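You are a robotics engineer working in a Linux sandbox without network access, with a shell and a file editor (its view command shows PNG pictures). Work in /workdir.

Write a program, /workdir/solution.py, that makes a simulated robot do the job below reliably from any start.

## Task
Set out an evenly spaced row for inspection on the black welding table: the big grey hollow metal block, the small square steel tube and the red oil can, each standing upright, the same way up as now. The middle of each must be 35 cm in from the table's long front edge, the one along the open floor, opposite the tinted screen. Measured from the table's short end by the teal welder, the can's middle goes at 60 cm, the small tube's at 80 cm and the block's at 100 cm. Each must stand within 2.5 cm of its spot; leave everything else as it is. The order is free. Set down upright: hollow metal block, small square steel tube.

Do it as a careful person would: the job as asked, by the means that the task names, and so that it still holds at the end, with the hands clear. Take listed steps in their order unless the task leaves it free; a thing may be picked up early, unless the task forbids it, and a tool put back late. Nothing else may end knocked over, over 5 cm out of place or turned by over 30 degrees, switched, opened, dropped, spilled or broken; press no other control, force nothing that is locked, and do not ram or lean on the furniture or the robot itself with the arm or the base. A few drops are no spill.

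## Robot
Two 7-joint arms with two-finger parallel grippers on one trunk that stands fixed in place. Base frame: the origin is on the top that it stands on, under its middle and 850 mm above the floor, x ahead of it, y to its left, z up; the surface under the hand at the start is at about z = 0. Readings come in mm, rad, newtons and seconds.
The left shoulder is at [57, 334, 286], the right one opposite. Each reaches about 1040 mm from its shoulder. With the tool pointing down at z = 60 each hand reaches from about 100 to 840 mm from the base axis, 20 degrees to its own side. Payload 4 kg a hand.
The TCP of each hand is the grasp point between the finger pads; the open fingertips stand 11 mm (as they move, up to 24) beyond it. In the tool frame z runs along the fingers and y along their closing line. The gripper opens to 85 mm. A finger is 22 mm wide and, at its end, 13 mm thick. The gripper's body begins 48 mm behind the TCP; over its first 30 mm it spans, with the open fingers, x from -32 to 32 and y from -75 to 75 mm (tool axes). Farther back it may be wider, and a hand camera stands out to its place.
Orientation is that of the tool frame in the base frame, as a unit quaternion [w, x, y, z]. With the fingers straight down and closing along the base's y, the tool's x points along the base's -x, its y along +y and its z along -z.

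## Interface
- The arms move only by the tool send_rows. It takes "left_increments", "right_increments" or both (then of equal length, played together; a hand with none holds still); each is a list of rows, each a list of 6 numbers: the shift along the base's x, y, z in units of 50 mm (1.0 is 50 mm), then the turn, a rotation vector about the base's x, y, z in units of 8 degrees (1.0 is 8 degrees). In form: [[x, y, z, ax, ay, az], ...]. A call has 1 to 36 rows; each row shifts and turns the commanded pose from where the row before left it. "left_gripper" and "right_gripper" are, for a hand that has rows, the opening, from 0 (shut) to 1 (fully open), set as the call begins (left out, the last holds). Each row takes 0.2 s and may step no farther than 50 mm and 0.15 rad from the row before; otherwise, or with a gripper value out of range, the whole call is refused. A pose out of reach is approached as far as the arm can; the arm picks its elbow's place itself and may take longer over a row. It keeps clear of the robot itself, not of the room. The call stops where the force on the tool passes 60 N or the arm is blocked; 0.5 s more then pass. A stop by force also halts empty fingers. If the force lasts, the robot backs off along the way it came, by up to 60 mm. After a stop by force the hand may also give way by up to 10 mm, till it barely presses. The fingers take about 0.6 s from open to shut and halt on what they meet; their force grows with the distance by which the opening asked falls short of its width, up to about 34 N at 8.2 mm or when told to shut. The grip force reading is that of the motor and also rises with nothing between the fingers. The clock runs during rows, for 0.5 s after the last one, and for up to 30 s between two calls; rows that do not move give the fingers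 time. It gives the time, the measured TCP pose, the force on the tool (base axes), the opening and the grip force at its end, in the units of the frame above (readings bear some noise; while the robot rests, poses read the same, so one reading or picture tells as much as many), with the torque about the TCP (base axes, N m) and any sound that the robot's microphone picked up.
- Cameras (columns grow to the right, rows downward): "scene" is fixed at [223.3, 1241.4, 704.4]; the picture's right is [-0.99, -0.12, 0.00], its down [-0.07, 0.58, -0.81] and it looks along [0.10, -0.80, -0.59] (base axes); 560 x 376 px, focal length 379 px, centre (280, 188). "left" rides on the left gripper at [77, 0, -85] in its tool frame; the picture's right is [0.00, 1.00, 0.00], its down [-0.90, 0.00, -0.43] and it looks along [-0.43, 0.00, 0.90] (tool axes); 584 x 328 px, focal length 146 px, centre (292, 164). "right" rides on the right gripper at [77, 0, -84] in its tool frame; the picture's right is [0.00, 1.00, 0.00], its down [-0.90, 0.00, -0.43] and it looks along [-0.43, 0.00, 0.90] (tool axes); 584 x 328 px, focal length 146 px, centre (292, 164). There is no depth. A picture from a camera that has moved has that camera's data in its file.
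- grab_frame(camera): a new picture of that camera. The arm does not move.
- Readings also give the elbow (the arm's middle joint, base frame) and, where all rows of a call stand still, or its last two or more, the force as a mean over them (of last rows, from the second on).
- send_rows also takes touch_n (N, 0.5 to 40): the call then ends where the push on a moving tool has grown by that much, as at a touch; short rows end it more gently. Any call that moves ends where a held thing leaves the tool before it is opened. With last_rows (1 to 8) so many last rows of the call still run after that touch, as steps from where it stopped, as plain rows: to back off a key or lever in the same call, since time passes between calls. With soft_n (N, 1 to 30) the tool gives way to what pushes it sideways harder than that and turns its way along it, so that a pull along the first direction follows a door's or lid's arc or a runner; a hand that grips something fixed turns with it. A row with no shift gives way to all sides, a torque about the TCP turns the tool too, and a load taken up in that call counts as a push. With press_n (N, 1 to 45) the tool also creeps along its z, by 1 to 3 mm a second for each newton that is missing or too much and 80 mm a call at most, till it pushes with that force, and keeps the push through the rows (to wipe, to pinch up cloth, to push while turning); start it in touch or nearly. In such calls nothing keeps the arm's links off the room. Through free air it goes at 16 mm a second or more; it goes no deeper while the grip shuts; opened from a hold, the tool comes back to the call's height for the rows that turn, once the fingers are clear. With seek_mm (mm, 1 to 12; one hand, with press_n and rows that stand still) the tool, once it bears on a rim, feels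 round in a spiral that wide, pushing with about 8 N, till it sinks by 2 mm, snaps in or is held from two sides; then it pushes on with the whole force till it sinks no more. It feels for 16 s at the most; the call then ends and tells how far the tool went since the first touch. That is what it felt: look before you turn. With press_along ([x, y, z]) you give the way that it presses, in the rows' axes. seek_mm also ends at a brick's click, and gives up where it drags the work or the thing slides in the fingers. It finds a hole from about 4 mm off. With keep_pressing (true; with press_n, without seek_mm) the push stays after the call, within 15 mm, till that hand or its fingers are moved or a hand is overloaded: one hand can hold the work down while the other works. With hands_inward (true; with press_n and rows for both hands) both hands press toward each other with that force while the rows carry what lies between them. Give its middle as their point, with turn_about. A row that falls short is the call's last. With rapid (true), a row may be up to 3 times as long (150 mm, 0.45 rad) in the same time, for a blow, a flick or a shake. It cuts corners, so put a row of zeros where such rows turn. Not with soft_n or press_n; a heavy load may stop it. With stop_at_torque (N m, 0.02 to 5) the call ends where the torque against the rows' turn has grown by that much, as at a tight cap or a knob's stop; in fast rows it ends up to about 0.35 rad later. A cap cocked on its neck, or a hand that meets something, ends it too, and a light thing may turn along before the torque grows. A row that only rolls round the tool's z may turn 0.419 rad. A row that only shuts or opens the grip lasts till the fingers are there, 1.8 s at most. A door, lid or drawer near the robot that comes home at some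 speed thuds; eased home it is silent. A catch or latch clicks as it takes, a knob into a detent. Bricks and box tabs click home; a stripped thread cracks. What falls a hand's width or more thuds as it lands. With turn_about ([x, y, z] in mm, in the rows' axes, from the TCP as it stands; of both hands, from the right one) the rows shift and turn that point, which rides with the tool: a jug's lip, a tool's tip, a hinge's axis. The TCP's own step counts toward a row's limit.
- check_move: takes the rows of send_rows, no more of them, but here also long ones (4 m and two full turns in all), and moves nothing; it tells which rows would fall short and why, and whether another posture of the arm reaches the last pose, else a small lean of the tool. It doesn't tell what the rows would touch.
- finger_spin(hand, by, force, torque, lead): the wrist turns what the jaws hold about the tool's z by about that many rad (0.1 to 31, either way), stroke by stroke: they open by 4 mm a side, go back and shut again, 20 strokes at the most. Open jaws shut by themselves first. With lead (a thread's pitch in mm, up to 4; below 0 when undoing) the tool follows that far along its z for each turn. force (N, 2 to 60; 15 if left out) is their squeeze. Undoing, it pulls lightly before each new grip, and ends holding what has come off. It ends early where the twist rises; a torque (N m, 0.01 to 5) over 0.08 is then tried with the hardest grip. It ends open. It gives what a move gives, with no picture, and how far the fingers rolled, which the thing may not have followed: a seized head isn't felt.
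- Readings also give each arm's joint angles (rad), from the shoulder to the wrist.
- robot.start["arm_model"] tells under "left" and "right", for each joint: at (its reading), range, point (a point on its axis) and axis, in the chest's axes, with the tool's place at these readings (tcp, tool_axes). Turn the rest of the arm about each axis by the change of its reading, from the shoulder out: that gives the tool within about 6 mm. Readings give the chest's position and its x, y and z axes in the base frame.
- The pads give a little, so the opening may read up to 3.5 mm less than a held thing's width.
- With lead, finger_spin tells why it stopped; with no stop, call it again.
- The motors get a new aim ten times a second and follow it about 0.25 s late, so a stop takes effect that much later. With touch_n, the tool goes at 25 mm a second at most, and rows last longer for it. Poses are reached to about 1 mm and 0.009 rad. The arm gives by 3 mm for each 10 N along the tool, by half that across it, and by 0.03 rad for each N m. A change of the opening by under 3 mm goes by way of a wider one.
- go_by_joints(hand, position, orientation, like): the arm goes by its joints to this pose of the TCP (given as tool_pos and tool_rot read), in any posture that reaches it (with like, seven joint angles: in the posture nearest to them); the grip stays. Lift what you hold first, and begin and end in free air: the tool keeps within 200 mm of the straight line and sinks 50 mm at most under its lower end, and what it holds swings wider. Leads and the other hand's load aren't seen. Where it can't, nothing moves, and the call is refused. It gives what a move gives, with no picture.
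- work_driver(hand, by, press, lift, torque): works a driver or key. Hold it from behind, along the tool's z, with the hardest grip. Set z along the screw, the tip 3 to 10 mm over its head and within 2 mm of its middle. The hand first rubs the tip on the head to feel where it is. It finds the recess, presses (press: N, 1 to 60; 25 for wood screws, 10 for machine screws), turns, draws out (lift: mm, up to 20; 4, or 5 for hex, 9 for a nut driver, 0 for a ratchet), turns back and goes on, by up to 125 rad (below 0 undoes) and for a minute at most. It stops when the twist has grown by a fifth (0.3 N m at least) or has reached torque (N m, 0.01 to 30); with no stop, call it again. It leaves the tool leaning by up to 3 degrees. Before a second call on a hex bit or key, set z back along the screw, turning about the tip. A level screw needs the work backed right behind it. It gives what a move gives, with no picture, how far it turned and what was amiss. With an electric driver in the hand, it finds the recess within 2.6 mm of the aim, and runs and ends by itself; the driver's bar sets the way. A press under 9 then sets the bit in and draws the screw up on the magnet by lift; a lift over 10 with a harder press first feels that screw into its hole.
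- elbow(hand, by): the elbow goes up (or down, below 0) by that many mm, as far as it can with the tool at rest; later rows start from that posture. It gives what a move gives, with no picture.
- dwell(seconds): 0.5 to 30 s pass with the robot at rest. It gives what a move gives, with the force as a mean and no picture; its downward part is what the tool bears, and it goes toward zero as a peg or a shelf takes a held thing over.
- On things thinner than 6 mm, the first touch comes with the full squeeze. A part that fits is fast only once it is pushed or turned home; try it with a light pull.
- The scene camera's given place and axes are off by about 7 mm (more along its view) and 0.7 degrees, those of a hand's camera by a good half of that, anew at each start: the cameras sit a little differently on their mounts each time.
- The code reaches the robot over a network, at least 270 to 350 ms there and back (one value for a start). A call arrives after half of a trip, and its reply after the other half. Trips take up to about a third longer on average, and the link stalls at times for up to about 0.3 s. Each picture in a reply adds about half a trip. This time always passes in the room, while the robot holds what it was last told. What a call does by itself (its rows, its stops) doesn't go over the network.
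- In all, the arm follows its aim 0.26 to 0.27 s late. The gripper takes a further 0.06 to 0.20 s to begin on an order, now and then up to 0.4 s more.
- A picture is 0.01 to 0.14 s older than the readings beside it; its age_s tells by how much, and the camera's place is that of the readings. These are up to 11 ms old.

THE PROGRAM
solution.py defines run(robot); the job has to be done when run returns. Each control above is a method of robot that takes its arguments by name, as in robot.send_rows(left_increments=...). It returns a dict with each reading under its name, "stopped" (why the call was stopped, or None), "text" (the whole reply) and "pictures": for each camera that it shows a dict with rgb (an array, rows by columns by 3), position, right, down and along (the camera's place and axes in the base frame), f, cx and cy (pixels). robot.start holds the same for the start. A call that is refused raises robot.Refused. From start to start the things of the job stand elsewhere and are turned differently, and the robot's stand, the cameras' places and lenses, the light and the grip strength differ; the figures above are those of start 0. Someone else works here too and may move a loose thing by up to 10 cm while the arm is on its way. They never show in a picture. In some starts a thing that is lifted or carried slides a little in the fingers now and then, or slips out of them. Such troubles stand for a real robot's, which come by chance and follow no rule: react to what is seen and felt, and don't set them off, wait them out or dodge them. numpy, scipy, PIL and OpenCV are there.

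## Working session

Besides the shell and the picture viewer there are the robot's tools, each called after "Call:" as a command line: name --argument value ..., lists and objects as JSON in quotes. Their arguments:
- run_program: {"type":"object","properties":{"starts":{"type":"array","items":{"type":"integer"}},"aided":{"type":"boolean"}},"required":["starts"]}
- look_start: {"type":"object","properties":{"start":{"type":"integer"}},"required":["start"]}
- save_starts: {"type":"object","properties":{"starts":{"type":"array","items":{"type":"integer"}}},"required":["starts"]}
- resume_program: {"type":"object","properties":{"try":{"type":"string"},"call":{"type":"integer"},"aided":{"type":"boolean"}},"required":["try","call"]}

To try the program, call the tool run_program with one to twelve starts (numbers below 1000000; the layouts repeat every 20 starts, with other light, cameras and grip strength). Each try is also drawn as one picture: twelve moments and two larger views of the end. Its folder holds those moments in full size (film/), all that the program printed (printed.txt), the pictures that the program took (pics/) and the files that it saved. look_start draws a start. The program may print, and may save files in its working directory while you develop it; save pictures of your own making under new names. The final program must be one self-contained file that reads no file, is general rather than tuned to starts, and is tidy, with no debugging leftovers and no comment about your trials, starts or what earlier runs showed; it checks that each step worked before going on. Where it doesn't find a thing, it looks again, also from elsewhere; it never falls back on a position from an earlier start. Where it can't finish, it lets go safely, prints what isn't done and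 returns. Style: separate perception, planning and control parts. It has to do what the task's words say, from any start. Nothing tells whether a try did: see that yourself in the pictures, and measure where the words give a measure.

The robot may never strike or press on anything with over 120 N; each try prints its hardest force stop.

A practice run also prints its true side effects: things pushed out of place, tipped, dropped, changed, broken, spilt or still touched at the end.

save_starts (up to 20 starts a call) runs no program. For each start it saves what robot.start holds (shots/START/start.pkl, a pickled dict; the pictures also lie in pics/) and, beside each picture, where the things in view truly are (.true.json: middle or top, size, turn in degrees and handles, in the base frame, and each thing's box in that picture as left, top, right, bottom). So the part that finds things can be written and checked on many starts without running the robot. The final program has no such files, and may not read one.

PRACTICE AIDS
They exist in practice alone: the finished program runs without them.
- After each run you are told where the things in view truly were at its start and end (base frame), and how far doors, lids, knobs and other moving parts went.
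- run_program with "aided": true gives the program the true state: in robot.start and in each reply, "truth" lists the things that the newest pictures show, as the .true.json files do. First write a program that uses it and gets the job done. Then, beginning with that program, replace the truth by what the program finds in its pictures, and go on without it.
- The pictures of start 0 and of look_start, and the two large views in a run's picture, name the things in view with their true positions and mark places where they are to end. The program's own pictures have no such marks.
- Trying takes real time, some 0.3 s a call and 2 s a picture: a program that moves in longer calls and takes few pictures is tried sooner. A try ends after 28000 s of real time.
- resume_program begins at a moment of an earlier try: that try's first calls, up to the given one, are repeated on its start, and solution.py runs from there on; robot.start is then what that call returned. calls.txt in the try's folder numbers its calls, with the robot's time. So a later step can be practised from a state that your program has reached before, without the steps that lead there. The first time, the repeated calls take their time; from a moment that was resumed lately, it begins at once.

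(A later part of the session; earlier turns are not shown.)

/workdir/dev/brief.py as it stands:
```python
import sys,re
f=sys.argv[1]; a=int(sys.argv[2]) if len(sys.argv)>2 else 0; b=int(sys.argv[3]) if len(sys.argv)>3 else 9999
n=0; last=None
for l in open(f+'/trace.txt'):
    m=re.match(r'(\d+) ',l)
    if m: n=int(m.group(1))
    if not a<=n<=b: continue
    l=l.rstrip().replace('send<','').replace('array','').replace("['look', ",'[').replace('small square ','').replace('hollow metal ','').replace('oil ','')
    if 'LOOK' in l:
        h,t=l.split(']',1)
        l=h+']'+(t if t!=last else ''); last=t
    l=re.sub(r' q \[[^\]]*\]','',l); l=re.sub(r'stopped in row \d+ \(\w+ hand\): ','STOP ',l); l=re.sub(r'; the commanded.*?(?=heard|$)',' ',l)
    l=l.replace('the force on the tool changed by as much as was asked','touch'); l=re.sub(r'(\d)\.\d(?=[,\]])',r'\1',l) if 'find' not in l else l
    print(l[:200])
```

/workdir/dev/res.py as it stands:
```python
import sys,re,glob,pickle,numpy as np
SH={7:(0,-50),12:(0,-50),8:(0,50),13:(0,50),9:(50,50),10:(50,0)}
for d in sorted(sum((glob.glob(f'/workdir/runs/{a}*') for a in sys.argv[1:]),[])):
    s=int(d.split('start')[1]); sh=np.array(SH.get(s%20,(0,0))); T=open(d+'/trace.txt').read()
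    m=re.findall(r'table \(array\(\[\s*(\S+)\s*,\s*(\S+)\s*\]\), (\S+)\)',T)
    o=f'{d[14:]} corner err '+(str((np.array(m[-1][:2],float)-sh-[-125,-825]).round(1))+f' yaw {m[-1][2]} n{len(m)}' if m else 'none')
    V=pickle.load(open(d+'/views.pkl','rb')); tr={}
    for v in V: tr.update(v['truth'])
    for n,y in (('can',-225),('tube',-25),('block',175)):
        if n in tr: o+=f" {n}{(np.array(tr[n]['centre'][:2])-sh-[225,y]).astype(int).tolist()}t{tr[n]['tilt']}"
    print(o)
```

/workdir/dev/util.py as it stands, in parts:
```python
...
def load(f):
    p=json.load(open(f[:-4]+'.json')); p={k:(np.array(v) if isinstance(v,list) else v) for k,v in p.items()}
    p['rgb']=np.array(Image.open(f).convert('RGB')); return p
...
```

View /workdir/runs/009_start29/film.png

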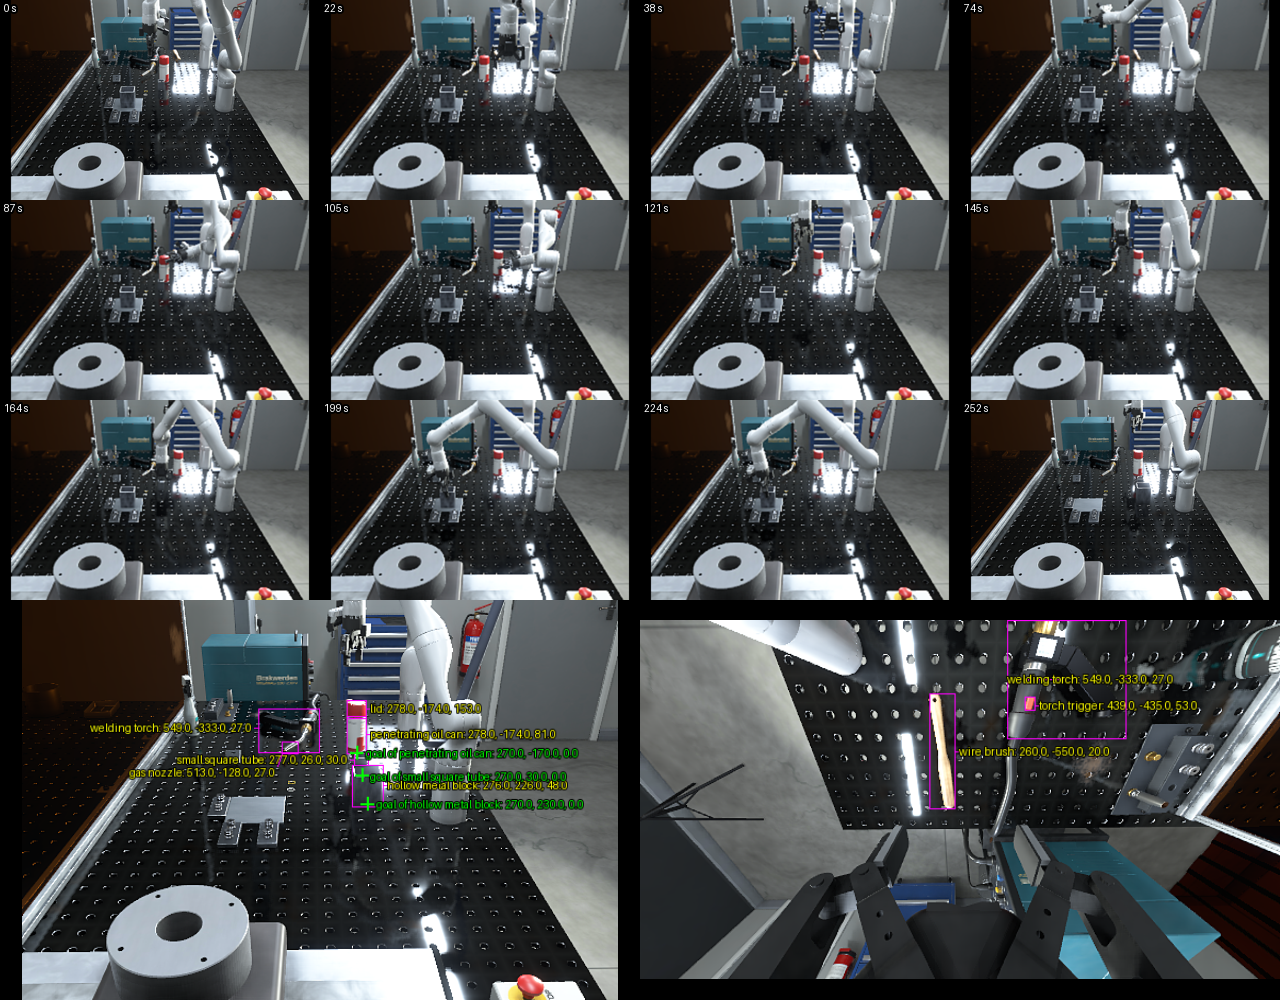

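Call:
run_program --starts '[24,25,26,31,33,34,35,36,37,38,39,40]' --aided true

```text
start 24: the program ran to its end; ended at 210 s after 86 calls; force stops 0; side effects: none; picture: runs/010_start24/film.png
truly, at the start (base frame, mm): hollow metal block middle [543.0, 241.0, 56.0], turned -90.0 degrees; welding table middle top [250.0, 360.0, 0.0], turned -90.0 degrees; small square tube middle [326.0, 57.0, 30.0], turned 125.0 degrees; penetrating oil can middle [412.0, -82.0, 81.0], turned 180.0 degrees; welding table tool side top [520.0, -440.0, 0.0], turned -90.0 degrees; lid middle [412.0, -82.0, 153.0], turned 180.0 degrees; steel base plate middle [544.0, 242.0, 4.0], turned -90.0 degrees; knurled fixture pin middle [500.0, 350.0, 9.0], turned -19.0 degrees; knurled fixture pin middle [650.0, 200.0, 9.0], turned 55.0 degrees; knurled fixture pin middle [650.0, 250.0, 9.0], turned -16.0 degrees; flat fixture stop middle [650.0, 227.0, 6.0], turned -90.0 degrees; gas nozzle middle [463.0, -178.0, 27.0], turned -30.0 degrees; knurled fixture pin middle [600.0, 350.0, 9.0], turned 18.0 degrees; flat fixture stop middle [500.0, 377.0, 6.0], turned -90.0 degrees; knurled fixture pin middle [500.0, 400.0, 9.0], turned -90.0 degrees; flat fixture stop middle [600.0, 377.0, 6.0], turned -90.0 degrees
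truly, at the end (base frame, mm): hollow metal block middle [224.0, 175.0, 48.0], turned -90.0 degrees; welding table middle top [250.0, 360.0, 0.0], turned -90.0 degrees; small square tube middle [225.0, -24.0, 30.0], turned 90.0 degrees; penetrating oil can middle [223.0, -226.0, 81.0], turned 165.0 degrees; welding table tool side top [520.0, -440.0, 0.0], turned -90.0 degrees; lid middle [223.0, -226.0, 153.0], turned 165.0 degrees; torch trigger middle [389.0, -485.0, 53.0], slid to -0.0 (shut 0.0, open 3.0); wire brush middle [210.0, -600.0, 20.0], turned -85.0 degrees; welding torch middle [499.0, -383.0, 27.0], turned -30.0 degrees; gas nozzle middle [463.0, -178.0, 27.0], turned -30.0 degrees
truly, parts that move: anti-spatter spray bottle trigger turns from 0 (shut) to 20 (open) degrees: -0 at the start, -0 to -0 on the way, -0 at the end; torch trigger slides from 0 (shut) to 3 (open) mm: -0 at the start, -0 to -0 on the way, -0 at the end
Done: the oil can stands 4 mm from its spot.
Done: the small square tube stands 2 mm from its spot.
Done: the hollow metal block stands 1 mm from its spot.

start 25: the program ran to its end; ended at 298 s after 132 calls; force stops 0; side effects: none; picture: runs/010_start25/film.png
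truly, at the start (base frame, mm): hollow metal block middle [543.0, 241.0, 56.0], turned -90.0 degrees; welding table middle top [250.0, 360.0, 0.0], turned -90.0 degrees; small square tube middle [277.0, 47.0, 30.0], turned -140.0 degrees; penetrating oil can middle [200.0, -146.0, 81.0], turned -96.0 degrees; welding table tool side top [520.0, -440.0, 0.0], turned -90.0 degrees; gas nozzle middle [463.0, -178.0, 27.0], turned -30.0 degrees; knurled fixture pin middle [500.0, 350.0, 9.0], turned -19.0 degrees; steel base plate middle [544.0, 242.0, 4.0], turned -90.0 degrees; flat fixture stop middle [500.0, 377.0, 6.0], turned -90.0 degrees; knurled fixture pin middle [500.0, 400.0, 9.0], turned -90.0 degrees; flat fixture stop middle [657.0, -142.0, 6.0], turned -84.0 degrees; knurled fixture pin middle [600.0, 350.0, 9.0], turned 18.0 degrees; flat fixture stop middle [600.0, 377.0, 6.0], turned -90.0 degrees; knurled fixture pin middle [600.0, 400.0, 9.0], turned -53.0 degrees; knurled fixture pin middle [650.0, 250.0, 9.0], turned -16.0 degrees; knurled fixture pin middle [650.0, 200.0, 9.0], turned 55.0 degrees
truly, at the end (base frame, mm): hollow metal block middle [223.0, 176.0, 48.0], turned -89.0 degrees; welding table middle top [250.0, 360.0, 0.0], turned -90.0 degrees; small square tube middle [224.0, -27.0, 30.0], turned -180.0 degrees; penetrating oil can middle [224.0, -225.0, 81.0], turned -81.0 degrees; welding table tool side top [520.0, -440.0, 0.0], turned -90.0 degrees; lid middle [224.0, -225.0, 153.0], turned -81.0 degrees; torch trigger middle [389.0, -485.0, 53.0], slid to -0.0 (shut 0.0, open 3.0); wire brush middle [210.0, -600.0, 20.0], turned -85.0 degrees; welding torch middle [499.0, -383.0, 27.0], turned -30.0 degrees; gas nozzle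 middle [463.0, -178.0, 27.0], turned -30.0 degrees
truly, parts that move: anti-spatter spray bottle trigger turns from 0 (shut) to 20 (open) degrees: -0 at the start, -0 to -0 on the way, -0 at the end; torch trigger slides from 0 (shut) to 3 (open) mm: -0 at the start, -0 to -0 on the way, -0 at the end
Looking again: the hollow metal block slipped out.
Looking again: the left arm was stopped: stopped in row 9 (left hand): the held thing left the tool; the commanded pose is now the measured one.
Looking again: the hollow metal block slipped out.
Done: the oil can stands 5 mm from its spot.
Done: the small square tube stands 3 mm from its spot.
Done: the hollow metal block stands 3 mm from its spot.

start 26: the program ran to its end; ended at 207 s after 87 calls; force stops 0; side effects: none; picture: runs/010_start26/film.png
truly, at the start (base frame, mm): hollow metal block middle [542.0, 241.0, 56.0], turned -90.0 degrees; welding table middle top [250.0, 360.0, 0.0], turned -90.0 degrees; small square tube middle [312.0, 52.0, 30.0], turned 80.0 degrees; penetrating oil can middle [396.0, -72.0, 81.0], turned -100.0 degrees; welding table tool side top [520.0, -440.0, 0.0], turned -90.0 degrees; lid middle [396.0, -72.0, 153.0], turned -100.0 degrees; gas nozzle middle [463.0, -178.0, 27.0], turned -30.0 degrees; steel base plate middle [544.0, 242.0, 4.0], turned -90.0 degrees; knurled fixture pin middle [500.0, 350.0, 9.0], turned -19.0 degrees; flat fixture stop middle [500.0, 378.0, 6.0], turned -90.0 degrees; knurled fixture pin middle [500.0, 400.0, 9.0], turned -90.0 degrees; knurled fixture pin middle [600.0, 350.0, 9.0], turned 18.0 degrees; knurled fixture pin middle [650.0, 200.0, 9.0], turned 55.0 degrees; knurled fixture pin middle [650.0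, 250.0, 9.0], turned -16.0 degrees; flat fixture stop middle [650.0, 228.0, 6.0], turned -90.0 degrees; flat fixture stop middle [657.0, -142.0, 6.0], turned -84.0 degrees
truly, at the end (base frame, mm): hollow metal block middle [225.0, 176.0, 48.0], turned -90.0 degrees; welding table middle top [250.0, 360.0, 0.0], turned -90.0 degrees; small square tube middle [228.0, -24.0, 30.0], turned 60.0 degrees; penetrating oil can middle [224.0, -226.0, 81.0], turned -116.0 degrees; welding table tool side top [520.0, -440.0, 0.0], turned -90.0 degrees; lid middle [224.0, -226.0, 153.0], turned -116.0 degrees; torch trigger middle [389.0, -485.0, 53.0], slid to -0.0 (shut 0.0, open 3.0); wire brush middle [210.0, -600.0, 20.0], turned -85.0 degrees; welding torch middle [499.0, -383.0, 27.0], turned -30.0 degrees; gas nozzle middle [463.0, -178.0, 27.0], turned -30.0 degrees
truly, parts that move: torch trigger slides from 0 (shut) to 3 (open) mm: -0 at the start, -0 to -0 on the way, -0 at the end
Done: the oil can stands 5 mm from its spot.
Done: the small square tube stands 2 mm from its spot.
Done: the hollow metal block stands 2 mm from its spot.

start 31: the program ran to its end; ended at 212 s after 86 calls; force stops 0; side effects: none; picture: runs/010_start31/film.png
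truly, at the start (base frame, mm): hollow metal block middle [542.0, 241.0, 56.0], turned -90.0 degrees; welding table middle top [250.0, 360.0, 0.0], turned -90.0 degrees; small square tube middle [361.0, 126.0, 30.0], turned 155.0 degrees; penetrating oil can middle [501.0, -71.0, 81.0], turned -178.0 degrees; welding table tool side top [520.0, -440.0, 0.0], turned -90.0 degrees; lid middle [501.0, -71.0, 153.0], turned -178.0 degrees; steel base plate middle [544.0, 242.0, 4.0], turned -90.0 degrees; knurled fixture pin middle [500.0, 350.0, 9.0], turned -19.0 degrees; flat fixture stop middle [500.0, 378.0, 6.0], turned -90.0 degrees; knurled fixture pin middle [500.0, 400.0, 9.0], turned -90.0 degrees; knurled fixture pin middle [600.0, 350.0, 9.0], turned 18.0 degrees; knurled fixture pin middle [650.0, 250.0, 9.0], turned -16.0 degrees; knurled fixture pin middle [650.0, 200.0, 9.0], turned 55.0 degrees; flat fixture stop middle [650.0, 228.0, 6.0], turned -90.0 degrees; flat fixture stop middle [600.0, 378.0, 6.0], turned -90.0 degrees; knurled fixture pin middle [600.0, 400.0, 9.0], turned -53.0 degrees
truly, at the end (base frame, mm): hollow metal block middle [221.0, 175.0, 48.0], turned -90.0 degrees; welding table middle top [250.0, 360.0, 0.0], turned -90.0 degrees; small square tube middle [224.0, -25.0, 30.0], turned -180.0 degrees; penetrating oil can middle [227.0, -223.0, 81.0], turned 146.0 degrees; welding table tool side top [520.0, -440.0, 0.0], turned -90.0 degrees; lid middle [227.0, -223.0, 153.0], turned 146.0 degrees; torch trigger middle [389.0, -485.0, 53.0], slid to -0.0 (shut 0.0, open 3.0); wire brush middle [210.0, -600.0, 20.0], turned -85.0 degrees; welding torch middle [499.0, -383.0, 27.0], turned -30.0 degrees; gas nozzle middle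 [463.0, -178.0, 27.0], turned -30.0 degrees
truly, parts that move: torch trigger slides from 0 (shut) to 3 (open) mm: -0 at the start, -0 to -0 on the way, -0 at the end; anti-spatter spray bottle trigger turns from 0 (shut) to 20 (open) degrees: -0 at the start, -0 to -0 on the way, -0 at the end
Done: the oil can stands 1 mm from its spot.
Done: the small square tube stands 2 mm from its spot.
Done: the hollow metal block stands 4 mm from its spot.

start 33: the program ran to its end; ended at 236 s after 93 calls; force stops 0; side effects: none; picture: runs/010_start33/film.png
truly, at the start (base frame, mm): hollow metal block middle [543.0, 291.0, 56.0], turned -90.0 degrees; welding table middle top [250.0, 410.0, 0.0], turned -90.0 degrees; small square tube middle [355.0, 210.0, 30.0], turned -5.0 degrees; penetrating oil can middle [330.0, -60.0, 81.0], turned -90.0 degrees; welding table tool side top [520.0, -390.0, 0.0], turned -90.0 degrees; lid middle [330.0, -60.0, 153.0], turned -90.0 degrees; gas nozzle middle [463.0, -128.0, 27.0], turned -30.0 degrees; knurled fixture pin middle [500.0, 400.0, 9.0], turned -19.0 degrees; flat fixture stop middle [500.0, 427.0, 6.0], turned -90.0 degrees; knurled fixture pin middle [500.0, 450.0, 9.0], turned -90.0 degrees; steel base plate middle [544.0, 292.0, 4.0], turned -90.0 degrees; knurled fixture pin middle [600.0, 400.0, 9.0], turned 18.0 degrees; flat fixture stop middle [600.0, 427.0, 6.0], turned -90.0 degrees; knurled fixture pin middle [600.0, 450.0, 9.0], turned -53.0 degrees; flat fixture stop middle [657.0, -92.0, 6.0], turned -84.0 degrees; knurled fixture pin middle [650.0, 300.0, 9.0], turned -16.0 degrees
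truly, at the end (base frame, mm): hollow metal block middle [224.0, 228.0, 48.0], turned -15.0 degrees; welding table middle top [250.0, 410.0, 0.0], turned -90.0 degrees; small square tube middle [226.0, 27.0, 30.0], turned 0.0 degrees; penetrating oil can middle [224.0, -174.0, 81.0], turned -88.0 degrees; welding table tool side top [520.0, -390.0, 0.0], turned -90.0 degrees; lid middle [224.0, -174.0, 153.0], turned -88.0 degrees; torch trigger middle [389.0, -435.0, 53.0], slid to -0.0 (shut 0.0, open 3.0); wire brush middle [210.0, -550.0, 20.0], turned -85.0 degrees; welding torch middle [499.0, -333.0, 27.0], turned -30.0 degrees; gas nozzle middle [463.0, -128.0, 27.0], turned -30.0 degrees
truly, parts that move: torch trigger slides from 0 (shut) to 3 (open) mm: -0 at the start, -0 to -0 on the way, -0 at the end; anti-spatter spray bottle trigger turns from 0 (shut) to 20 (open) degrees: -0 at the start, -0 to -0 on the way, -0 at the end
Done: the oil can stands 2 mm from its spot.
Done: the small square tube stands 1 mm from its spot.
Done: the hollow metal block stands 1 mm from its spot.

start 34: the program ran to its end; ended at 271 s after 110 calls; force stops 0; side effects: none; picture: runs/010_start34/film.png
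truly, at the start (base frame, mm): hollow metal block middle [543.0, 241.0, 56.0], turned -90.0 degrees; welding table middle top [250.0, 360.0, 0.0], turned -90.0 degrees; small square tube middle [299.0, 11.0, 30.0], turned 58.0 degrees; penetrating oil can middle [362.0, -77.0, 81.0], turned 89.0 degrees; welding table tool side top [520.0, -440.0, 0.0], turned -90.0 degrees; lid middle [362.0, -77.0, 153.0], turned 89.0 degrees; gas nozzle middle [463.0, -178.0, 27.0], turned -30.0 degrees; flat fixture stop middle [657.0, -142.0, 6.0], turned -84.0 degrees; welding torch middle [499.0, -383.0, 27.0], turned -30.0 degrees; steel base plate middle [544.0, 242.0, 4.0], turned -90.0 degrees; torch trigger middle [389.0, -485.0, 53.0], slid to -0.0 (shut 0.0, open 3.0); knurled fixture pin middle [500.0, 350.0, 9.0], turned -19.0 degrees; anti-spatter spray bottle trigger middle [834.0, -361.0, 180.0], turned to -0.0 degrees (shut 0.0, open 20.0); knurled fixture pin middle [650.0, 200.0, 9.0], turned 55.0 degrees; flat fixture stop middle [500.0, 377.0, 6.0], turned -90.0 degrees; knurled fixture pin middle [650.0, 250.0, 9.0], turned -16.0 degrees
truly, at the end (base frame, mm): hollow metal block middle [223.0, 177.0, 48.0], turned -90.0 degrees; welding table middle top [250.0, 360.0, 0.0], turned -90.0 degrees; small square tube middle [223.0, -23.0, 30.0], turned 0.0 degrees; penetrating oil can middle [222.0, -226.0, 81.0], turned 73.0 degrees; welding table tool side top [520.0, -440.0, 0.0], turned -90.0 degrees; lid middle [222.0, -226.0, 153.0], turned 73.0 degrees; torch trigger middle [389.0, -485.0, 53.0], slid to -0.0 (shut 0.0, open 3.0); wire brush middle [210.0, -600.0, 20.0], turned -85.0 degrees; welding torch middle [499.0, -383.0, 27.0], turned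 -30.0 degrees; gas nozzle middle [463.0, -178.0, 27.0], turned -30.0 degrees
truly, parts that move: torch trigger slides from 0 (shut) to 3 (open) mm: -0 at the start, -0 to -0 on the way, -0 at the end; anti-spatter spray bottle trigger turns from 0 (shut) to 20 (open) degrees: -0 at the start, -0 to -0 on the way, -0 at the end
Looking again: the left arm fell short of its aim.
Done: the oil can stands 3 mm from its spot.
Done: the small square tube stands 1 mm from its spot.
Done: the hollow metal block stands 2 mm from its spot.

start 35: the program ran to its end; ended at 229 s after 97 calls; force stops 0; side effects: none; picture: runs/010_start35/film.png
truly, at the start (base frame, mm): hollow metal block middle [543.0, 241.0, 56.0], turned -90.0 degrees; welding table middle top [250.0, 360.0, 0.0], turned -90.0 degrees; small square tube middle [293.0, 146.0, 30.0], turned -174.0 degrees; penetrating oil can middle [330.0, -110.0, 81.0], turned -90.0 degrees; welding table tool side top [520.0, -440.0, 0.0], turned -90.0 degrees; lid middle [330.0, -110.0, 153.0], turned -90.0 degrees; gas nozzle middle [463.0, -178.0, 27.0], turned -30.0 degrees; steel base plate middle [544.0, 242.0, 4.0], turned -90.0 degrees; knurled fixture pin middle [500.0, 350.0, 9.0], turned -19.0 degrees; knurled fixture pin middle [650.0, 250.0, 9.0], turned -16.0 degrees; knurled fixture pin middle [650.0, 200.0, 9.0], turned 55.0 degrees; knurled fixture pin middle [600.0, 350.0, 9.0], turned 18.0 degrees; flat fixture stop middle [500.0, 377.0, 6.0], turned -90.0 degrees; knurled fixture pin middle [500.0, 400.0, 9.0], turned -90.0 degrees; flat fixture stop middle [650.0, 227.0, 6.0], turned -90.0 degrees; flat fixture stop middle [600.0, 377.0, 6.0], turned -90.0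 degrees
truly, at the end (base frame, mm): hollow metal block middle [225.0, 178.0, 48.0], turned -90.0 degrees; welding table middle top [250.0, 360.0, 0.0], turned -90.0 degrees; small square tube middle [225.0, -21.0, 30.0], turned -180.0 degrees; penetrating oil can middle [227.0, -221.0, 81.0], turned -119.0 degrees; welding table tool side top [520.0, -440.0, 0.0], turned -90.0 degrees; lid middle [227.0, -221.0, 153.0], turned -119.0 degrees; torch trigger middle [389.0, -485.0, 53.0], slid to -0.0 (shut 0.0, open 3.0); wire brush middle [210.0, -600.0, 20.0], turned -85.0 degrees; welding torch middle [499.0, -383.0, 27.0], turned -30.0 degrees; gas nozzle middle [463.0, -178.0, 27.0], turned -30.0 degrees
truly, parts that move: torch trigger slides from 0 (shut) to 3 (open) mm: -0 at the start, -0 to -0 on the way, -0 at the end; anti-spatter spray bottle trigger turns from 0 (shut) to 20 (open) degrees: -0 at the start, -0 to -0 on the way, -0 at the end
Looking again: the small square tube is not where it was.
Done: the oil can stands 2 mm from its spot.
Done: the small square tube stands 2 mm from its spot.
Done: the hollow metal block stands 1 mm from its spot.

start 36: the program ran to its end; ended at 211 s after 88 calls; force stops 0; side effects: none; picture: runs/010_start36/film.png
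truly, at the start (base frame, mm): hollow metal block middle [542.0, 241.0, 56.0], turned -90.0 degrees; welding table middle top [250.0, 360.0, 0.0], turned -90.0 degrees; small square tube middle [229.0, 100.0, 30.0], turned -15.0 degrees; penetrating oil can middle [199.0, -155.0, 81.0], turned 10.0 degrees; welding table tool side top [520.0, -440.0, 0.0], turned -90.0 degrees; lid middle [199.0, -155.0, 153.0], turned 10.0 degrees; gas nozzle middle [463.0, -178.0, 27.0], turned -30.0 degrees; knurled fixture pin middle [500.0, 350.0, 9.0], turned -19.0 degrees; flat fixture stop middle [500.0, 378.0, 6.0], turned -90.0 degrees; knurled fixture pin middle [500.0, 400.0, 9.0], turned -90.0 degrees; steel base plate middle [544.0, 242.0, 4.0], turned -90.0 degrees; knurled fixture pin middle [600.0, 350.0, 9.0], turned 18.0 degrees; flat fixture stop middle [600.0, 378.0, 6.0], turned -90.0 degrees; knurled fixture pin middle [600.0, 400.0, 9.0], turned -53.0 degrees; knurled fixture pin middle [650.0, 250.0, 9.0], turned -16.0 degrees; knurled fixture pin middle [650.0, 200.0, 9.0], turned 55.0 degrees
truly, at the end (base frame, mm): hollow metal block middle [224.0, 172.0, 48.0], turned -89.0 degrees; welding table middle top [250.0, 360.0, 0.0], turned -90.0 degrees; small square tube middle [225.0, -26.0, 30.0], turned 1.0 degrees; penetrating oil can middle [222.0, -226.0, 81.0], turned 11.0 degrees; welding table tool side top [520.0, -440.0, 0.0], turned -90.0 degrees; lid middle [222.0, -226.0, 153.0], turned 11.0 degrees; torch trigger middle [389.0, -485.0, 53.0], slid to -0.0 (shut 0.0, open 3.0); wire brush middle [210.0, -600.0, 20.0], turned -85.0 degrees; welding torch middle [499.0, -383.0, 27.0], turned -30.0 degrees; gas nozzle middle [463.0,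 -178.0, 27.0], turned -30.0 degrees
truly, parts that move: torch trigger slides from 0 (shut) to 3 (open) mm: -0 at the start, -0 to -0 on the way, -0 at the end; anti-spatter spray bottle trigger turns from 0 (shut) to 20 (open) degrees: -0 at the start, -0 to -0 on the way, -0 at the end
Done: the oil can stands 5 mm from its spot.
Done: the small square tube stands 2 mm from its spot.
Done: the hollow metal block stands 3 mm from its spot.

start 37: the program ran to its end; ended at 242 s after 102 calls; force stops 0; side effects: none; picture: runs/010_start37/film.png
truly, at the start (base frame, mm): hollow metal block middle [543.0, 241.0, 56.0], turned -90.0 degrees; welding table middle top [250.0, 360.0, 0.0], turned -90.0 degrees; small square tube middle [305.0, -6.0, 30.0], turned -71.0 degrees; penetrating oil can middle [330.0, -110.0, 81.0], turned -90.0 degrees; welding table tool side top [520.0, -440.0, 0.0], turned -90.0 degrees; lid middle [330.0, -110.0, 153.0], turned -90.0 degrees; gas nozzle middle [463.0, -178.0, 27.0], turned -30.0 degrees; steel base plate middle [544.0, 242.0, 4.0], turned -90.0 degrees; knurled fixture pin middle [500.0, 350.0, 9.0], turned -19.0 degrees; knurled fixture pin middle [650.0, 200.0, 9.0], turned 55.0 degrees; knurled fixture pin middle [650.0, 250.0, 9.0], turned -16.0 degrees; flat fixture stop middle [650.0, 227.0, 6.0], turned -90.0 degrees; flat fixture stop middle [657.0, -142.0, 6.0], turned -84.0 degrees; flat fixture stop middle [500.0, 377.0, 6.0], turned -90.0 degrees; knurled fixture pin middle [500.0, 400.0, 9.0], turned -90.0 degrees; knurled fixture pin middle [600.0, 350.0, 9.0], turned 18.0 degrees
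truly, at the end (base frame, mm): hollow metal block middle [227.0, 179.0, 48.0], turned -90.0 degrees; welding table middle top [250.0, 360.0, 0.0], turned -90.0 degrees; small square tube middle [227.0, -24.0, 30.0], turned -90.0 degrees; penetrating oil can middle [229.0, -221.0, 81.0], turned -90.0 degrees; welding table tool side top [520.0, -440.0, 0.0], turned -90.0 degrees; lid middle [229.0, -221.0, 153.0], turned -90.0 degrees; torch trigger middle [389.0, -485.0, 53.0], slid to -0.0 (shut 0.0, open 3.0); wire brush middle [210.0, -600.0, 20.0], turned -85.0 degrees; welding torch middle [499.0, -383.0, 27.0], turned -30.0 degrees; gas nozzle middle [463.0, -178.0, 27.0], turned -30.0 degrees
truly, parts that move: torch trigger slides from 0 (shut) to 3 (open) mm: -0 at the start, -0 to -0 on the way, -0 at the end; anti-spatter spray bottle trigger turns from 0 (shut) to 20 (open) degrees: -0 at the start, -0 to -0 on the way, -0 at the end
Looking again: the small square tube has been moved.
Done: the oil can stands 3 mm from its spot.
Done: the small square tube stands 3 mm from its spot.
Done: the hollow metal block stands 3 mm from its spot.

start 38: the program ran to its end; ended at 265 s after 110 calls; force stops 0; side effects: none; picture: runs/010_start38/film.png
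truly, at the start (base frame, mm): hollow metal block middle [543.0, 241.0, 56.0], turned -90.0 degrees; welding table middle top [250.0, 360.0, 0.0], turned -90.0 degrees; small square tube middle [315.0, 4.0, 30.0], turned 170.0 degrees; penetrating oil can middle [330.0, -110.0, 81.0], turned -90.0 degrees; welding table tool side top [520.0, -440.0, 0.0], turned -90.0 degrees; lid middle [330.0, -110.0, 153.0], turned -90.0 degrees; gas nozzle middle [463.0, -178.0, 27.0], turned -30.0 degrees; steel base plate middle [544.0, 242.0, 4.0], turned -90.0 degrees; knurled fixture pin middle [500.0, 350.0, 9.0], turned -19.0 degrees; flat fixture stop middle [657.0, -142.0, 6.0], turned -84.0 degrees; knurled fixture pin middle [650.0, 200.0, 9.0], turned 55.0 degrees; flat fixture stop middle [500.0, 377.0, 6.0], turned -90.0 degrees; knurled fixture pin middle [650.0, 250.0, 9.0], turned -16.0 degrees; flat fixture stop middle [650.0, 227.0, 6.0], turned -90.0 degrees; knurled fixture pin middle [500.0, 400.0, 9.0], turned -90.0 degrees; welding torch middle [499.0, -383.0, 27.0], turned -30.0 degrees
truly, at the end (base frame, mm): hollow metal block middle [222.0, 179.0, 48.0], turned -89.0 degrees; welding table middle top [250.0, 360.0, 0.0], turned -90.0 degrees; small square tube middle [225.0, -21.0, 30.0], turned 180.0 degrees; penetrating oil can middle [224.0, -226.0, 81.0], turned -90.0 degrees; welding table tool side top [520.0, -440.0, 0.0], turned -90.0 degrees; lid middle [224.0, -226.0, 153.0], turned -90.0 degrees; torch trigger middle [389.0, -485.0, 53.0], slid to -0.0 (shut 0.0, open 3.0); wire brush middle [210.0, -600.0, 20.0], turned -85.0 degrees; welding torch middle [499.0, -383.0, 27.0], turned -30.0 degrees; gas nozzle middle [463.0,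 -178.0, 27.0], turned -30.0 degrees
truly, parts that move: anti-spatter spray bottle trigger turns from 0 (shut) to 20 (open) degrees: -0 at the start, -0 to -0 on the way, -0 at the end; torch trigger slides from 0 (shut) to 3 (open) mm: -0 at the start, -0 to -0 on the way, -0 at the end
Looking again: the hollow metal block slipped out.
Done: the oil can stands 3 mm from its spot.
Done: the small square tube stands 1 mm from its spot.
Done: the hollow metal block stands 3 mm from its spot.

start 39: the program ran to its end; ended at 227 s after 92 calls; force stops 0; side effects: none; picture: runs/010_start39/film.png
truly, at the start (base frame, mm): hollow metal block middle [542.0, 241.0, 56.0], turned -90.0 degrees; welding table middle top [250.0, 360.0, 0.0], turned -90.0 degrees; small square tube middle [330.0, 147.0, 30.0], turned 152.0 degrees; penetrating oil can middle [330.0, -110.0, 81.0], turned -90.0 degrees; welding table tool side top [520.0, -440.0, 0.0], turned -90.0 degrees; lid middle [330.0, -110.0, 153.0], turned -90.0 degrees; gas nozzle middle [463.0, -178.0, 27.0], turned -30.0 degrees; knurled fixture pin middle [500.0, 350.0, 9.0], turned -19.0 degrees; knurled fixture pin middle [500.0, 400.0, 9.0], turned -90.0 degrees; flat fixture stop middle [500.0, 378.0, 6.0], turned -90.0 degrees; steel base plate middle [544.0, 242.0, 4.0], turned -90.0 degrees; knurled fixture pin middle [600.0, 350.0, 9.0], turned 18.0 degrees; knurled fixture pin middle [600.0, 400.0, 9.0], turned -53.0 degrees; flat fixture stop middle [600.0, 378.0, 6.0], turned -90.0 degrees; knurled fixture pin middle [650.0, 250.0, 9.0], turned -16.0 degrees; flat fixture stop middle [657.0, -142.0, 6.0], turned -84.0 degrees
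truly, at the end (base frame, mm): hollow metal block middle [224.0, 177.0, 48.0], turned -90.0 degrees; welding table middle top [250.0, 360.0, 0.0], turned -90.0 degrees; small square tube middle [224.0, -21.0, 30.0], turned 180.0 degrees; penetrating oil can middle [228.0, -220.0, 81.0], turned -90.0 degrees; welding table tool side top [520.0, -440.0, 0.0], turned -90.0 degrees; lid middle [228.0, -220.0, 153.0], turned -90.0 degrees; torch trigger middle [389.0, -485.0, 53.0], slid to -0.0 (shut 0.0, open 3.0); wire brush middle [210.0, -600.0, 20.0], turned -85.0 degrees; welding torch middle [499.0, -383.0, 27.0], turned -30.0 degrees; gas nozzle middle [463.0, -178.0, 27.0], turned -30.0 degrees
truly, parts that move: torch trigger slides from 0 (shut) to 3 (open) mm: -0 at the start, -0 to -0 on the way, -0 at the end; anti-spatter spray bottle trigger turns from 0 (shut) to 20 (open) degrees: -0 at the start, -0 to -0 on the way, -0 at the end
Done: the oil can stands 3 mm from its spot.
Done: the small square tube stands 4 mm from its spot.
Done: the hollow metal block stands 2 mm from its spot.

start 40: the program ran to its end; ended at 238 s after 100 calls; force stops 0; side effects: none; picture: runs/010_start40/film.png
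truly, at the start (base frame, mm): hollow metal block middle [543.0, 241.0, 56.0], turned -90.0 degrees; welding table middle top [250.0, 360.0, 0.0], turned -90.0 degrees; small square tube middle [313.0, 58.0, 30.0], turned 159.0 degrees; penetrating oil can middle [330.0, -110.0, 81.0], turned -90.0 degrees; welding table tool side top [520.0, -440.0, 0.0], turned -90.0 degrees; lid middle [330.0, -110.0, 153.0], turned -90.0 degrees; gas nozzle middle [463.0, -178.0, 27.0], turned -30.0 degrees; knurled fixture pin middle [500.0, 350.0, 9.0], turned -19.0 degrees; steel base plate middle [544.0, 242.0, 4.0], turned -90.0 degrees; flat fixture stop middle [500.0, 377.0, 6.0], turned -90.0 degrees; knurled fixture pin middle [500.0, 400.0, 9.0], turned -90.0 degrees; knurled fixture pin middle [600.0, 350.0, 9.0], turned 18.0 degrees; flat fixture stop middle [600.0, 377.0, 6.0], turned -90.0 degrees; knurled fixture pin middle [650.0, 250.0, 9.0], turned -16.0 degrees; knurled fixture pin middle [600.0, 400.0, 9.0], turned -53.0 degrees; knurled fixture pin middle [650.0, 200.0, 9.0], turned 55.0 degrees
truly, at the end (base frame, mm): hollow metal block middle [224.0, 179.0, 48.0], turned -90.0 degrees; welding table middle top [250.0, 360.0, 0.0], turned -90.0 degrees; small square tube middle [225.0, -24.0, 30.0], turned -180.0 degrees; penetrating oil can middle [228.0, -223.0, 81.0], turned -91.0 degrees; welding table tool side top [520.0, -440.0, 0.0], turned -90.0 degrees; lid middle [228.0, -223.0, 153.0], turned -91.0 degrees; torch trigger middle [389.0, -485.0, 53.0], slid to -0.0 (shut 0.0, open 3.0); wire brush middle [210.0, -600.0, 20.0], turned -85.0 degrees; welding torch middle [499.0, -383.0, 27.0], turned -30.0 degrees; gas nozzle middle [463.0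, -178.0, 27.0], turned -30.0 degrees
truly, parts that move: torch trigger slides from 0 (shut) to 3 (open) mm: -0 at the start, -0 to -0 on the way, -0 at the end; anti-spatter spray bottle trigger turns from 0 (shut) to 20 (open) degrees: -0 at the start, -0 to -0 on the way, -0 at the end
Looking again: the small square tube is not where it was.
Done: the oil can stands 1 mm from its spot.
Done: the small square tube stands 1 mm from its spot.
Done: the hollow metal block stands 2 mm from its spot.
```

```bash
cd /workdir; cp solution.py dev/good_010_debug.py; python3 dev/res.py 010 | cut -c1-50; for s in 25 38; do echo == $s; python3 dev/brief.py runs/010_start$s 22 200 | grep -B8 "^#####.*\(left the tool\|slipped\)" | grep "carry\|transfer'\|grip<tr" | cut -c1-150; done; echo == 34; python3 dev/brief.py runs/010_start34 22 200 | grep -B12 "^#####.*fell" | cut -c1-150;  for s in 35 40; do echo == $s; python3 dev/brief.py runs/010_start$s 22 200 | grep -B10 -A5 "^#####.*not where" | grep -v "open_to\|rise" | cut -c1-150; done
```

```text
010_start24 corner err [-1.1  1. ] yaw 0.03 n1 can
010_start25 corner err [2.4 0.3] yaw 0.22 n1 can[-
010_start26 corner err [ 0.1 -1.2] yaw -0.0 n1 can
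010_start31 corner err [ 1.3 -1.5] yaw 0.16 n1 can
010_start33 corner err [1.5 1.6] yaw 0.08 n1 can[-
010_start34 corner err [-0.7  0.6] yaw 0.05 n1 can
010_start35 corner err [3.  0.1] yaw 0.2 n1 can[2,
010_start36 corner err [0.9 1. ] yaw 0.13 n1 can[-
010_start37 corner err [1.4 0.4] yaw 0.02 n1 can[4
010_start38 corner err [1.  1.2] yaw 0.04 n1 can[-
010_start39 corner err [ 3.9 -0.5] yaw 0.31 n1 can
010_start40 corner err [3.3 0.2] yaw 0.16 n1 can[3
== 25
74 188.1 l grip<transfer [541, 241, 84] y89 l20 op 79.9 23.6 Fz 1.7
75 190.2 l move<carry [541, 241, 130] y89 l20 op 67.3 0.0 Fz -0.3
78 LOOK left ['transfer'] block[542, 242, 56]y-90t0 tube[224, -27, 30]y-180t0 can[224, -225, 81]y-81t0
89 214.8 l grip<transfer [540, 242, 84] y90 l20 op 80.4 23.5 Fz 3.2
90 216.9 l move<carry [540, 242, 128] y90 l20 op 80.4 23.0 Fz -9.0
91 219.5 l move<carry [440, 220, 127] y90 l20 op 67.4 0.1 Fz 0.9 STOP the held thing left the tool 
94 LOOK left ['transfer'] block[518, 228, 56]y-90t0 tube[224, -27, 30]y-180t0 can[224, -225, 81]y-81t0
104 242.7 l grip<transfer [516, 228, 84] y90 l20 op 80.2 23.6 Fz 1.6
105 244.9 l move<carry [516, 229, 129] y90 l20 op 67.0 0.1 Fz -0.2
108 LOOK left ['transfer'] block[517, 232, 56]y-89t0 tube[224, -27, 30]y-180t0 can[224, -225, 81]y-81t0
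== 38
59 143.1 l grip<transfer [543, 237, 84] y90 l20 op 80.1 40.2 Fz -0.6
60 145.3 l move<carry [543, 238, 129] y90 l20 op 80.1 40.6 Fz -8.1
61 150.5 l move<carry [225, 175, 119] y90 l20 op 67.2 0.1 Fz -0.2
64 LOOK left ['transfer'] block[252, 202, 48]y-89t0 tube[225, -21, 30]y180t0 can[330, -110, 81]y-90t0
== 34
55 136.6 l lower<feel_down [541, 241, 106] y90 l20 op 85.0 0.1 Fz 0.9
56 LOOK left ['approach']
     find block 130 (([542. , 241.3]), 106.0, -0.3, 0.11)
57 140.1 l lower<feel_down [541, 241, 84] y90 l20 op 85.0 0.0 Fz 0.0
58 141.3 l grip<transfer [541, 241, 85] y90 l20 op 80.0 28.0 Fz 2.8
59 143.4 l move<carry [541, 242, 128] y90 l20 op 80.0 27.8 Fz -8.7
60 148.0 l move<carry [279, 187, 121] y90 l20 op 80.0 27.6 Fz -9.1
61 149.3 l lower<set_down [280, 187, 116] y90 l20 op 80.0 27.8 Fz -8.2
62 150.7 l grip<open_to [281, 187, 116] y90 l19 op 85.4 0.1 Fz -0.1
63 153.4 l move<rise [281, 187, 240] y90 l20 op 85.4 0.0 Fz 0.3
64 LOOK left ['transfer'] block[281, 188, 48]y-90t0 tube[223, -23, 30]y0t0 can[362, -77, 81]y89t0
     find block 150 (([280. , 188.1]), 98.1, 0.2, 0.4)
##### Looking again: the left arm fell short of its aim.
== 35
29 78.5 r move<travel [293, 144, 138] y-88 l10 op 64.2 0.0 Fz 0.1
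30 LOOK right ['approach']
     find tube 130 (([293.8, 144.1]), 58.3, 5.7, 0.35)
31 81.8 r move<approach [293, 144, 90] y-84 l10 op 64.2 0.2 Fz 0.6
32 LOOK right ['approach'] block[543, 241, 56]y-90t0 tube[222, 90, 30]y-177t0 can[330, -110, 81]y-90t0
     find tube 130 None
35 LOOK right ['transfer']
     find tube 150 (([222.9,  88.4]), 58.0, 4.3, 0.17)
##### Looking again: the tube is not where it was.
36 96.8 r move<travel [298, -550, 329] y-90 l-0 op 85.3 0.0 Fz 0.6
37 104.5 l take_posture<choose_transfer<transfer [596, -120, 400] y140 l-80 op 85.1 0.0 Fz 0.2
38 CHECK every row is in reach
39 107.8 l move<travel [335, -24, 251] y90 l-80 op 85.1 0.0 Fz -0.2
40 LOOK left ['approach']
== 40
69 176.9 l move<travel [310, 55, 133] y159 l0 op 64.4 0.2 Fz 0.2
70 LOOK left ['approach']
     find tube 130 (([312.6,  56.1]), 59.6, -20.6, 0.45)
71 180.7 l move<approach [312, 57, 91] y159 l0 op 64.4 0.0 Fz 0.4
72 LOOK left ['approach'] block[224, 179, 48]y-90t0 tube[351, 102, 30]y159t0 can[228, -223, 81]y-91t0
     find tube 130 None
75 LOOK left ['transfer']
     find tube 150 (([351. , 101.6]), 58.0, -20.9, 0.38)
##### Looking again: the tube is not where it was.
76 CHECK every row is in reach
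78 192.9 l move<travel [350, 102, 239] y159 l-0 op 64.5 0.0 Fz 0.2
79 195.5 l move<travel [351, 100, 133] y159 l0 op 64.5 0.0 Fz -0.6
80 LOOK left ['approach']
```

```bash
cd /workdir && grep -n "" runs/010_start34/trace.txt | grep -v "find\|LOOK" | sed -n 22,52p | sed 's/send<//; s/op [0-9. ]*Fz [-0-9.]*//' | cut -c1-150; sed -n '58,62p' runs/010_start34/calls.txt | cut -c1-300; python3 -c "
import pickle;st=pickle.load(open('shots/0/start.pkl','rb'));print(st['arm_model']['left']['range'])"
```

```text
41:33 88.1 r move<approach [300.0, 11.6, 92.2] y-33 l10  q [ 0.6  0.7 -0.6  1.9  0.7  0.9  0.8] 
44:35 91.9 r lower<feel_down [300.0, 12.6, 60.3] y-33 l10  q [ 0.7  0.7 -0.6  1.9  0.8  0.8  0.8] 
47:37 95.3 r lower<feel_down [299.8, 11.5, 40.7] y-33 l10  q [ 0.7  0.8 -0.6  1.9  0.8  0.8  0.7] 
48:38 96.7 r grip<transfer [300.0, 11.7, 41.0] y-33 l10  q [ 0.7  0.8 -0.6  1.9  0.8  0.8  0.7] 
49:39 98.8 r move<carry [300.5, 12.3, 86.0] y-33 l10  q [ 0.7  0.7 -0.6  1.9  0.8  0.9  0.8] 
50:40 102.5 r move<carry [223.3, -24.3, 84.8] y-89 l10  q [ 0.8  0.6 -0.5  2.   0.4  0.8  0. ] 
51:41 105.8 r lower<set_down [223.0, -24.3, 41.0] y-90 l10  q [ 0.9  0.7 -0.4  2.   0.5  0.7 -0. ] stopped in row 12 (right hand): the force on the to
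52:42 107.1 r lower<set_down [223.3, -24.1, 41.1] y-90 l10  q [ 0.9  0.7 -0.4  2.   0.5  0.7 -0. ] stopped in row 2 (right hand): the force on the too
53:43 108.5 r grip<open_to [223.3, -24.0, 41.1] y-90 l10  q [ 0.9  0.7 -0.4  2.   0.5  0.7 -0. ] 
54:44 111.8 r move<rise [223.3, -24.0, 240.0] y-90 l10  q [ 0.7  0.3 -0.6  1.8  0.2  1.3  0.2] 
55:45 113.3 r grip<open_to [223.2, -24.0, 239.7] y-90 l10  q [ 0.7  0.3 -0.6  1.8  0.2  1.3  0.2] 
58:47 121.1 r move<travel [299.9, -551.4, 330.2] y-90 l0  q [-0.2  0.   0.6  1.8 -0.   1.4  2.4] 
59:48 CHECK every row is in reach
60:49 125.3 l move<travel [541.7, 240.8, 239.1] y90 l20  q [ 3.  -0.7  2.2  1.4  0.8  1.6  0.7] 
61:50 127.3 l move<travel [542.3, 243.0, 181.9] y90 l20  q [ 3.  -0.8  2.2  1.5  0.9  1.5  0.7] 
64:52 131.0 l move<approach [543.1, 241.0, 137.4] y90 l20  q [ 3.  -0.8  2.3  1.5  0.9  1.4  0.6] 
67:54 134.1 l move<settle [541.5, 241.8, 137.5] y90 l20  q [ 3.  -0.8  2.3  1.5  0.9  1.4  0.6] 
68:55 136.6 l lower<feel_down [541.3, 241.7, 106.0] y90 l20  q [ 3.  -0.9  2.3  1.6  1.   1.3  0.6] 
71:57 140.1 l lower<feel_down [541.3, 241.6, 84.6] y90 l20  q [ 3.  -0.9  2.3  1.6  1.   1.3  0.5] 
72:58 141.3 l grip<transfer [541.8, 241.5, 85.1] y90 l20  q [ 3.  -0.9  2.3  1.6  1.   1.3  0.5] 
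73:59 143.4 l move<carry [541.6, 242.4, 128.7] y90 l20  q [ 3.  -0.9  2.3  1.5  0.9  1.4  0.6] 
74:60 148.0 l move<carry [279.8, 187.1, 121.0] y90 l20  q [ 3.1 -1.   1.6  2.2  1.   1.6 -0.4] 
75:61 149.3 l lower<set_down [280.6, 187.6, 116.2] y90 l20  q [ 3.1 -1.   1.6  2.2  1.   1.6 -0.5] 
76:62 150.7 l grip<open_to [281.5, 187.0, 116.2] y90 l19  q [ 3.1 -1.   1.6  2.2  1.   1.6 -0.5] 
77:63 153.4 l move<rise [281.5, 187.7, 240.1] y90 l20  q [ 2.9 -0.8  1.4  2.   0.7  1.7 -0.2] 
80:##### Looking again: the left arm fell short of its aim.
81:65 158.2 l move<rise [281.7, 187.5, 279.9] y90 l20  q [ 2.8 -0.6  1.4  1.9  0.6  1.7 -0. ] 
82:66 166.1 l take_posture<choose_transfer<transfer [596.2, -119.8, 399.3] y140 l-80  q [ 0.7  0.4 -0.   1.9  0.  -0.6 -0. ] 
83:67 CHECK every row is in reach
84:68 170.4 l move<travel [403.4, -6.0, 251.1] y61 l-80  q [-0.   0.9 -0.3  1.7  2.1 -1.5 -0.6] 
87:70 173.7 l move<approach [367.4, -66.8, 207.6] y59 l-80  q [ 0.1  1.  -0.3  1.7  2.  -1.3 -0.5] 
58 141.3 s send_rows
59 143.4 s send_rows
60 148.0 s send_rows
61 149.3 s send_rows
62 150.7 s send_rows
[[-3.05433, 3.05433], [-2.19911, 2.19911], [-3.05433, 3.05433], [0.03491, 2.53073], [-3.05433, 3.05433], [-2.04204, 2.04204], [-3.05433, 3.05433]]
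```

```bash
cd /workdir && cat > dev/slides.py <<'E'
import sys,re,glob
for d in sorted(sum((glob.glob(f'/workdir/runs/{a}*') for a in sys.argv[1:]),[])):
    o=[]; g=None
    for l in open(d+'/trace.txt'):
        m=re.match(r'\d+ \S+ (\w) (\S+) \[(\S+), (\S+), (\S+)\] y\S+ l\S+ op (\S+) (\S+) Fz (\S+) q \[([^\]]*)\]',l)
        if not m: continue
        w,z,op,gf,fz=m[2],float(m[5]),float(m[6]),float(m[7]),float(m[8])
        if 'grip<transfer' in w: g=(z,'T' if op<50 else 'C' if op<72 else 'B',m[1]); zz=None; F=[]
        elif g and 'set_down' in w: zz=z
        elif g and 'carry' in w: F.append(round(fz))
        elif g and 'open_to' in w:
            o.append(f"{g[1]}{g[2]}"+(f"{zz-g[0]+(8 if g[1]=='B' and g[0]>79 else 0):+.0f}" if zz else 'OUT')); g=None
    print(d[14:],' '.join(o))
E
python3 dev/slides.py 008 009 010
```

```text
008_start21 
008_start23 
008_start28 
008_start32 
009_start22 Cl+0 Tl+1 Bl+0
009_start27 Tr-0 Bl+1 Cl-0
009_start29 Cl+0 TlOUT Tl+0 BlOUT Bl+7
009_start30 Tl+0 Bl+8 Cl+29
009_start41 TlOUT Bl+1 Cl+0 TlOUT Tl+0
009_start52 Cl-0 Tl+0 Bl+1
010_start24 Tl+0 Bl+0 Cl+0
010_start25 Cl-0 Tl-0 BlOUT BlOUT BlOUT Bl+0
010_start26 Tl+0 Bl+1 Cl+0
010_start31 Tl+0 Bl+1 Cl+28
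010_start33 Bl+0 Cl+0 Tr+0
010_start34 Tr+0 Bl+39 Cl+0 Br+0
010_start35 Cl-0 Tl+0 Bl+1
010_start36 Cl+0 Tl+0 Bl+0
010_start37 Tl+5 Bl-0 Cl+0
010_start38 Tr+0 BlOUT Cl+0 Br+34
010_start39 Tr-0 Bl+0 Cl-0
010_start40 Bl+0 Cl+0 Tl+0
```

```bash
cd /workdir && python3 dev/brief.py runs/010_start38 88 110 | grep -A9 "grip<transfer" | cut -c1-170; for r in 010_start31 009_start30; do python3 dev/brief.py runs/$r 60 110 | grep -A7 "grip<transfer.*l-80" | cut -c1-170; done
```

```text
96 234.6 r grip<transfer [255, 203, 75] y1 l0 op 80.0 40.7 Fz 2.7
97 236.7 r move<carry [254, 204, 120] y1 l-0 op 80.0 41.1 Fz -8.1
98 238.7 r move<carry [223, 176, 118] y-0 l0 op 80.0 40.4 Fz -8.5
99 240.3 r lower<set_down [224, 176, 109] y-0 l0 op 80.0 0.0 Fz -1.0 STOP touch 
100 242.1 r grip<open_to [224, 176, 113] y-0 l0 op 85.2 0.0 Fz -0.4
101 244.8 r move<rise [224, 177, 235] y-0 l0 op 85.2 0.1 Fz 0.0
102 LOOK right ['transfer'] block[222, 179, 48]y-89t0 tube[225, -21, 30]y180t0 can[224, -226, 81]y-90t0
     find block 150 (([223.5, 180.8]), 96.2, 1.3, 0.18)
103 247.9 r move<rise [224, 176, 240] y-0 l0 op 85.2 0.1 Fz -0.1
104 253.2 r move<travel [300, -549, 329] y-90 l-0 op 85.2 0.0 Fz 0.1
71 173.7 l grip<transfer [501, -67, 73] y75 l-80 op 65.7 36.2 Fz 1.0
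72 175.8 l move<carry [501, -67, 117] y75 l-80 op 65.3 36.5 Fz -3.2
73 180.9 l move<carry [228, -223, 119] y45 l-80 op 65.3 37.0 Fz -2.2
74 182.9 l lower<set_down [229, -223, 101] y46 l-80 op 65.3 36.6 Fz -0.5 STOP touch 
75 184.3 l lower<set_down [228, -222, 101] y46 l-80 op 65.3 36.5 Fz 1.4 STOP touch 
76 185.9 l grip<open_to [227, -221, 101] y45 l-80 op 85.0 0.0 Fz -0.3
77 188.6 l move<rise [229, -223, 241] y46 l-80 op 85.0 0.0 Fz 0.4
78 LOOK left ['transfer'] block[221, 175, 48]y-90t0 tube[224, -25, 30]y-180t0 can[227, -223, 81]y146t0
73 177.3 l grip<transfer [384, -107, 72] y60 l-80 op 65.4 42.1 Fz -0.3
74 179.4 l move<carry [386, -106, 116] y60 l-80 op 65.3 41.9 Fz -2.6
75 182.7 l move<carry [277, -222, 116] y46 l-80 op 65.3 42.2 Fz -2.8
76 184.8 l lower<set_down [277, -222, 102] y46 l-80 op 65.3 41.9 Fz -2.2 STOP touch 
77 186.1 l lower<set_down [277, -221, 101] y46 l-80 op 65.3 42.2 Fz -2.9 STOP touch 
78 187.4 l grip<open_to [276, -221, 101] y46 l-80 op 84.8 0.0 Fz 0.3
79 190.1 l move<rise [278, -221, 237] y46 l-80 op 84.8 0.0 Fz 0.6
80 LOOK left ['transfer'] block[275, 177, 48]y-90t0 tube[276, -25, 30]y90t0 can[274, -226, 81]y-107t0
```

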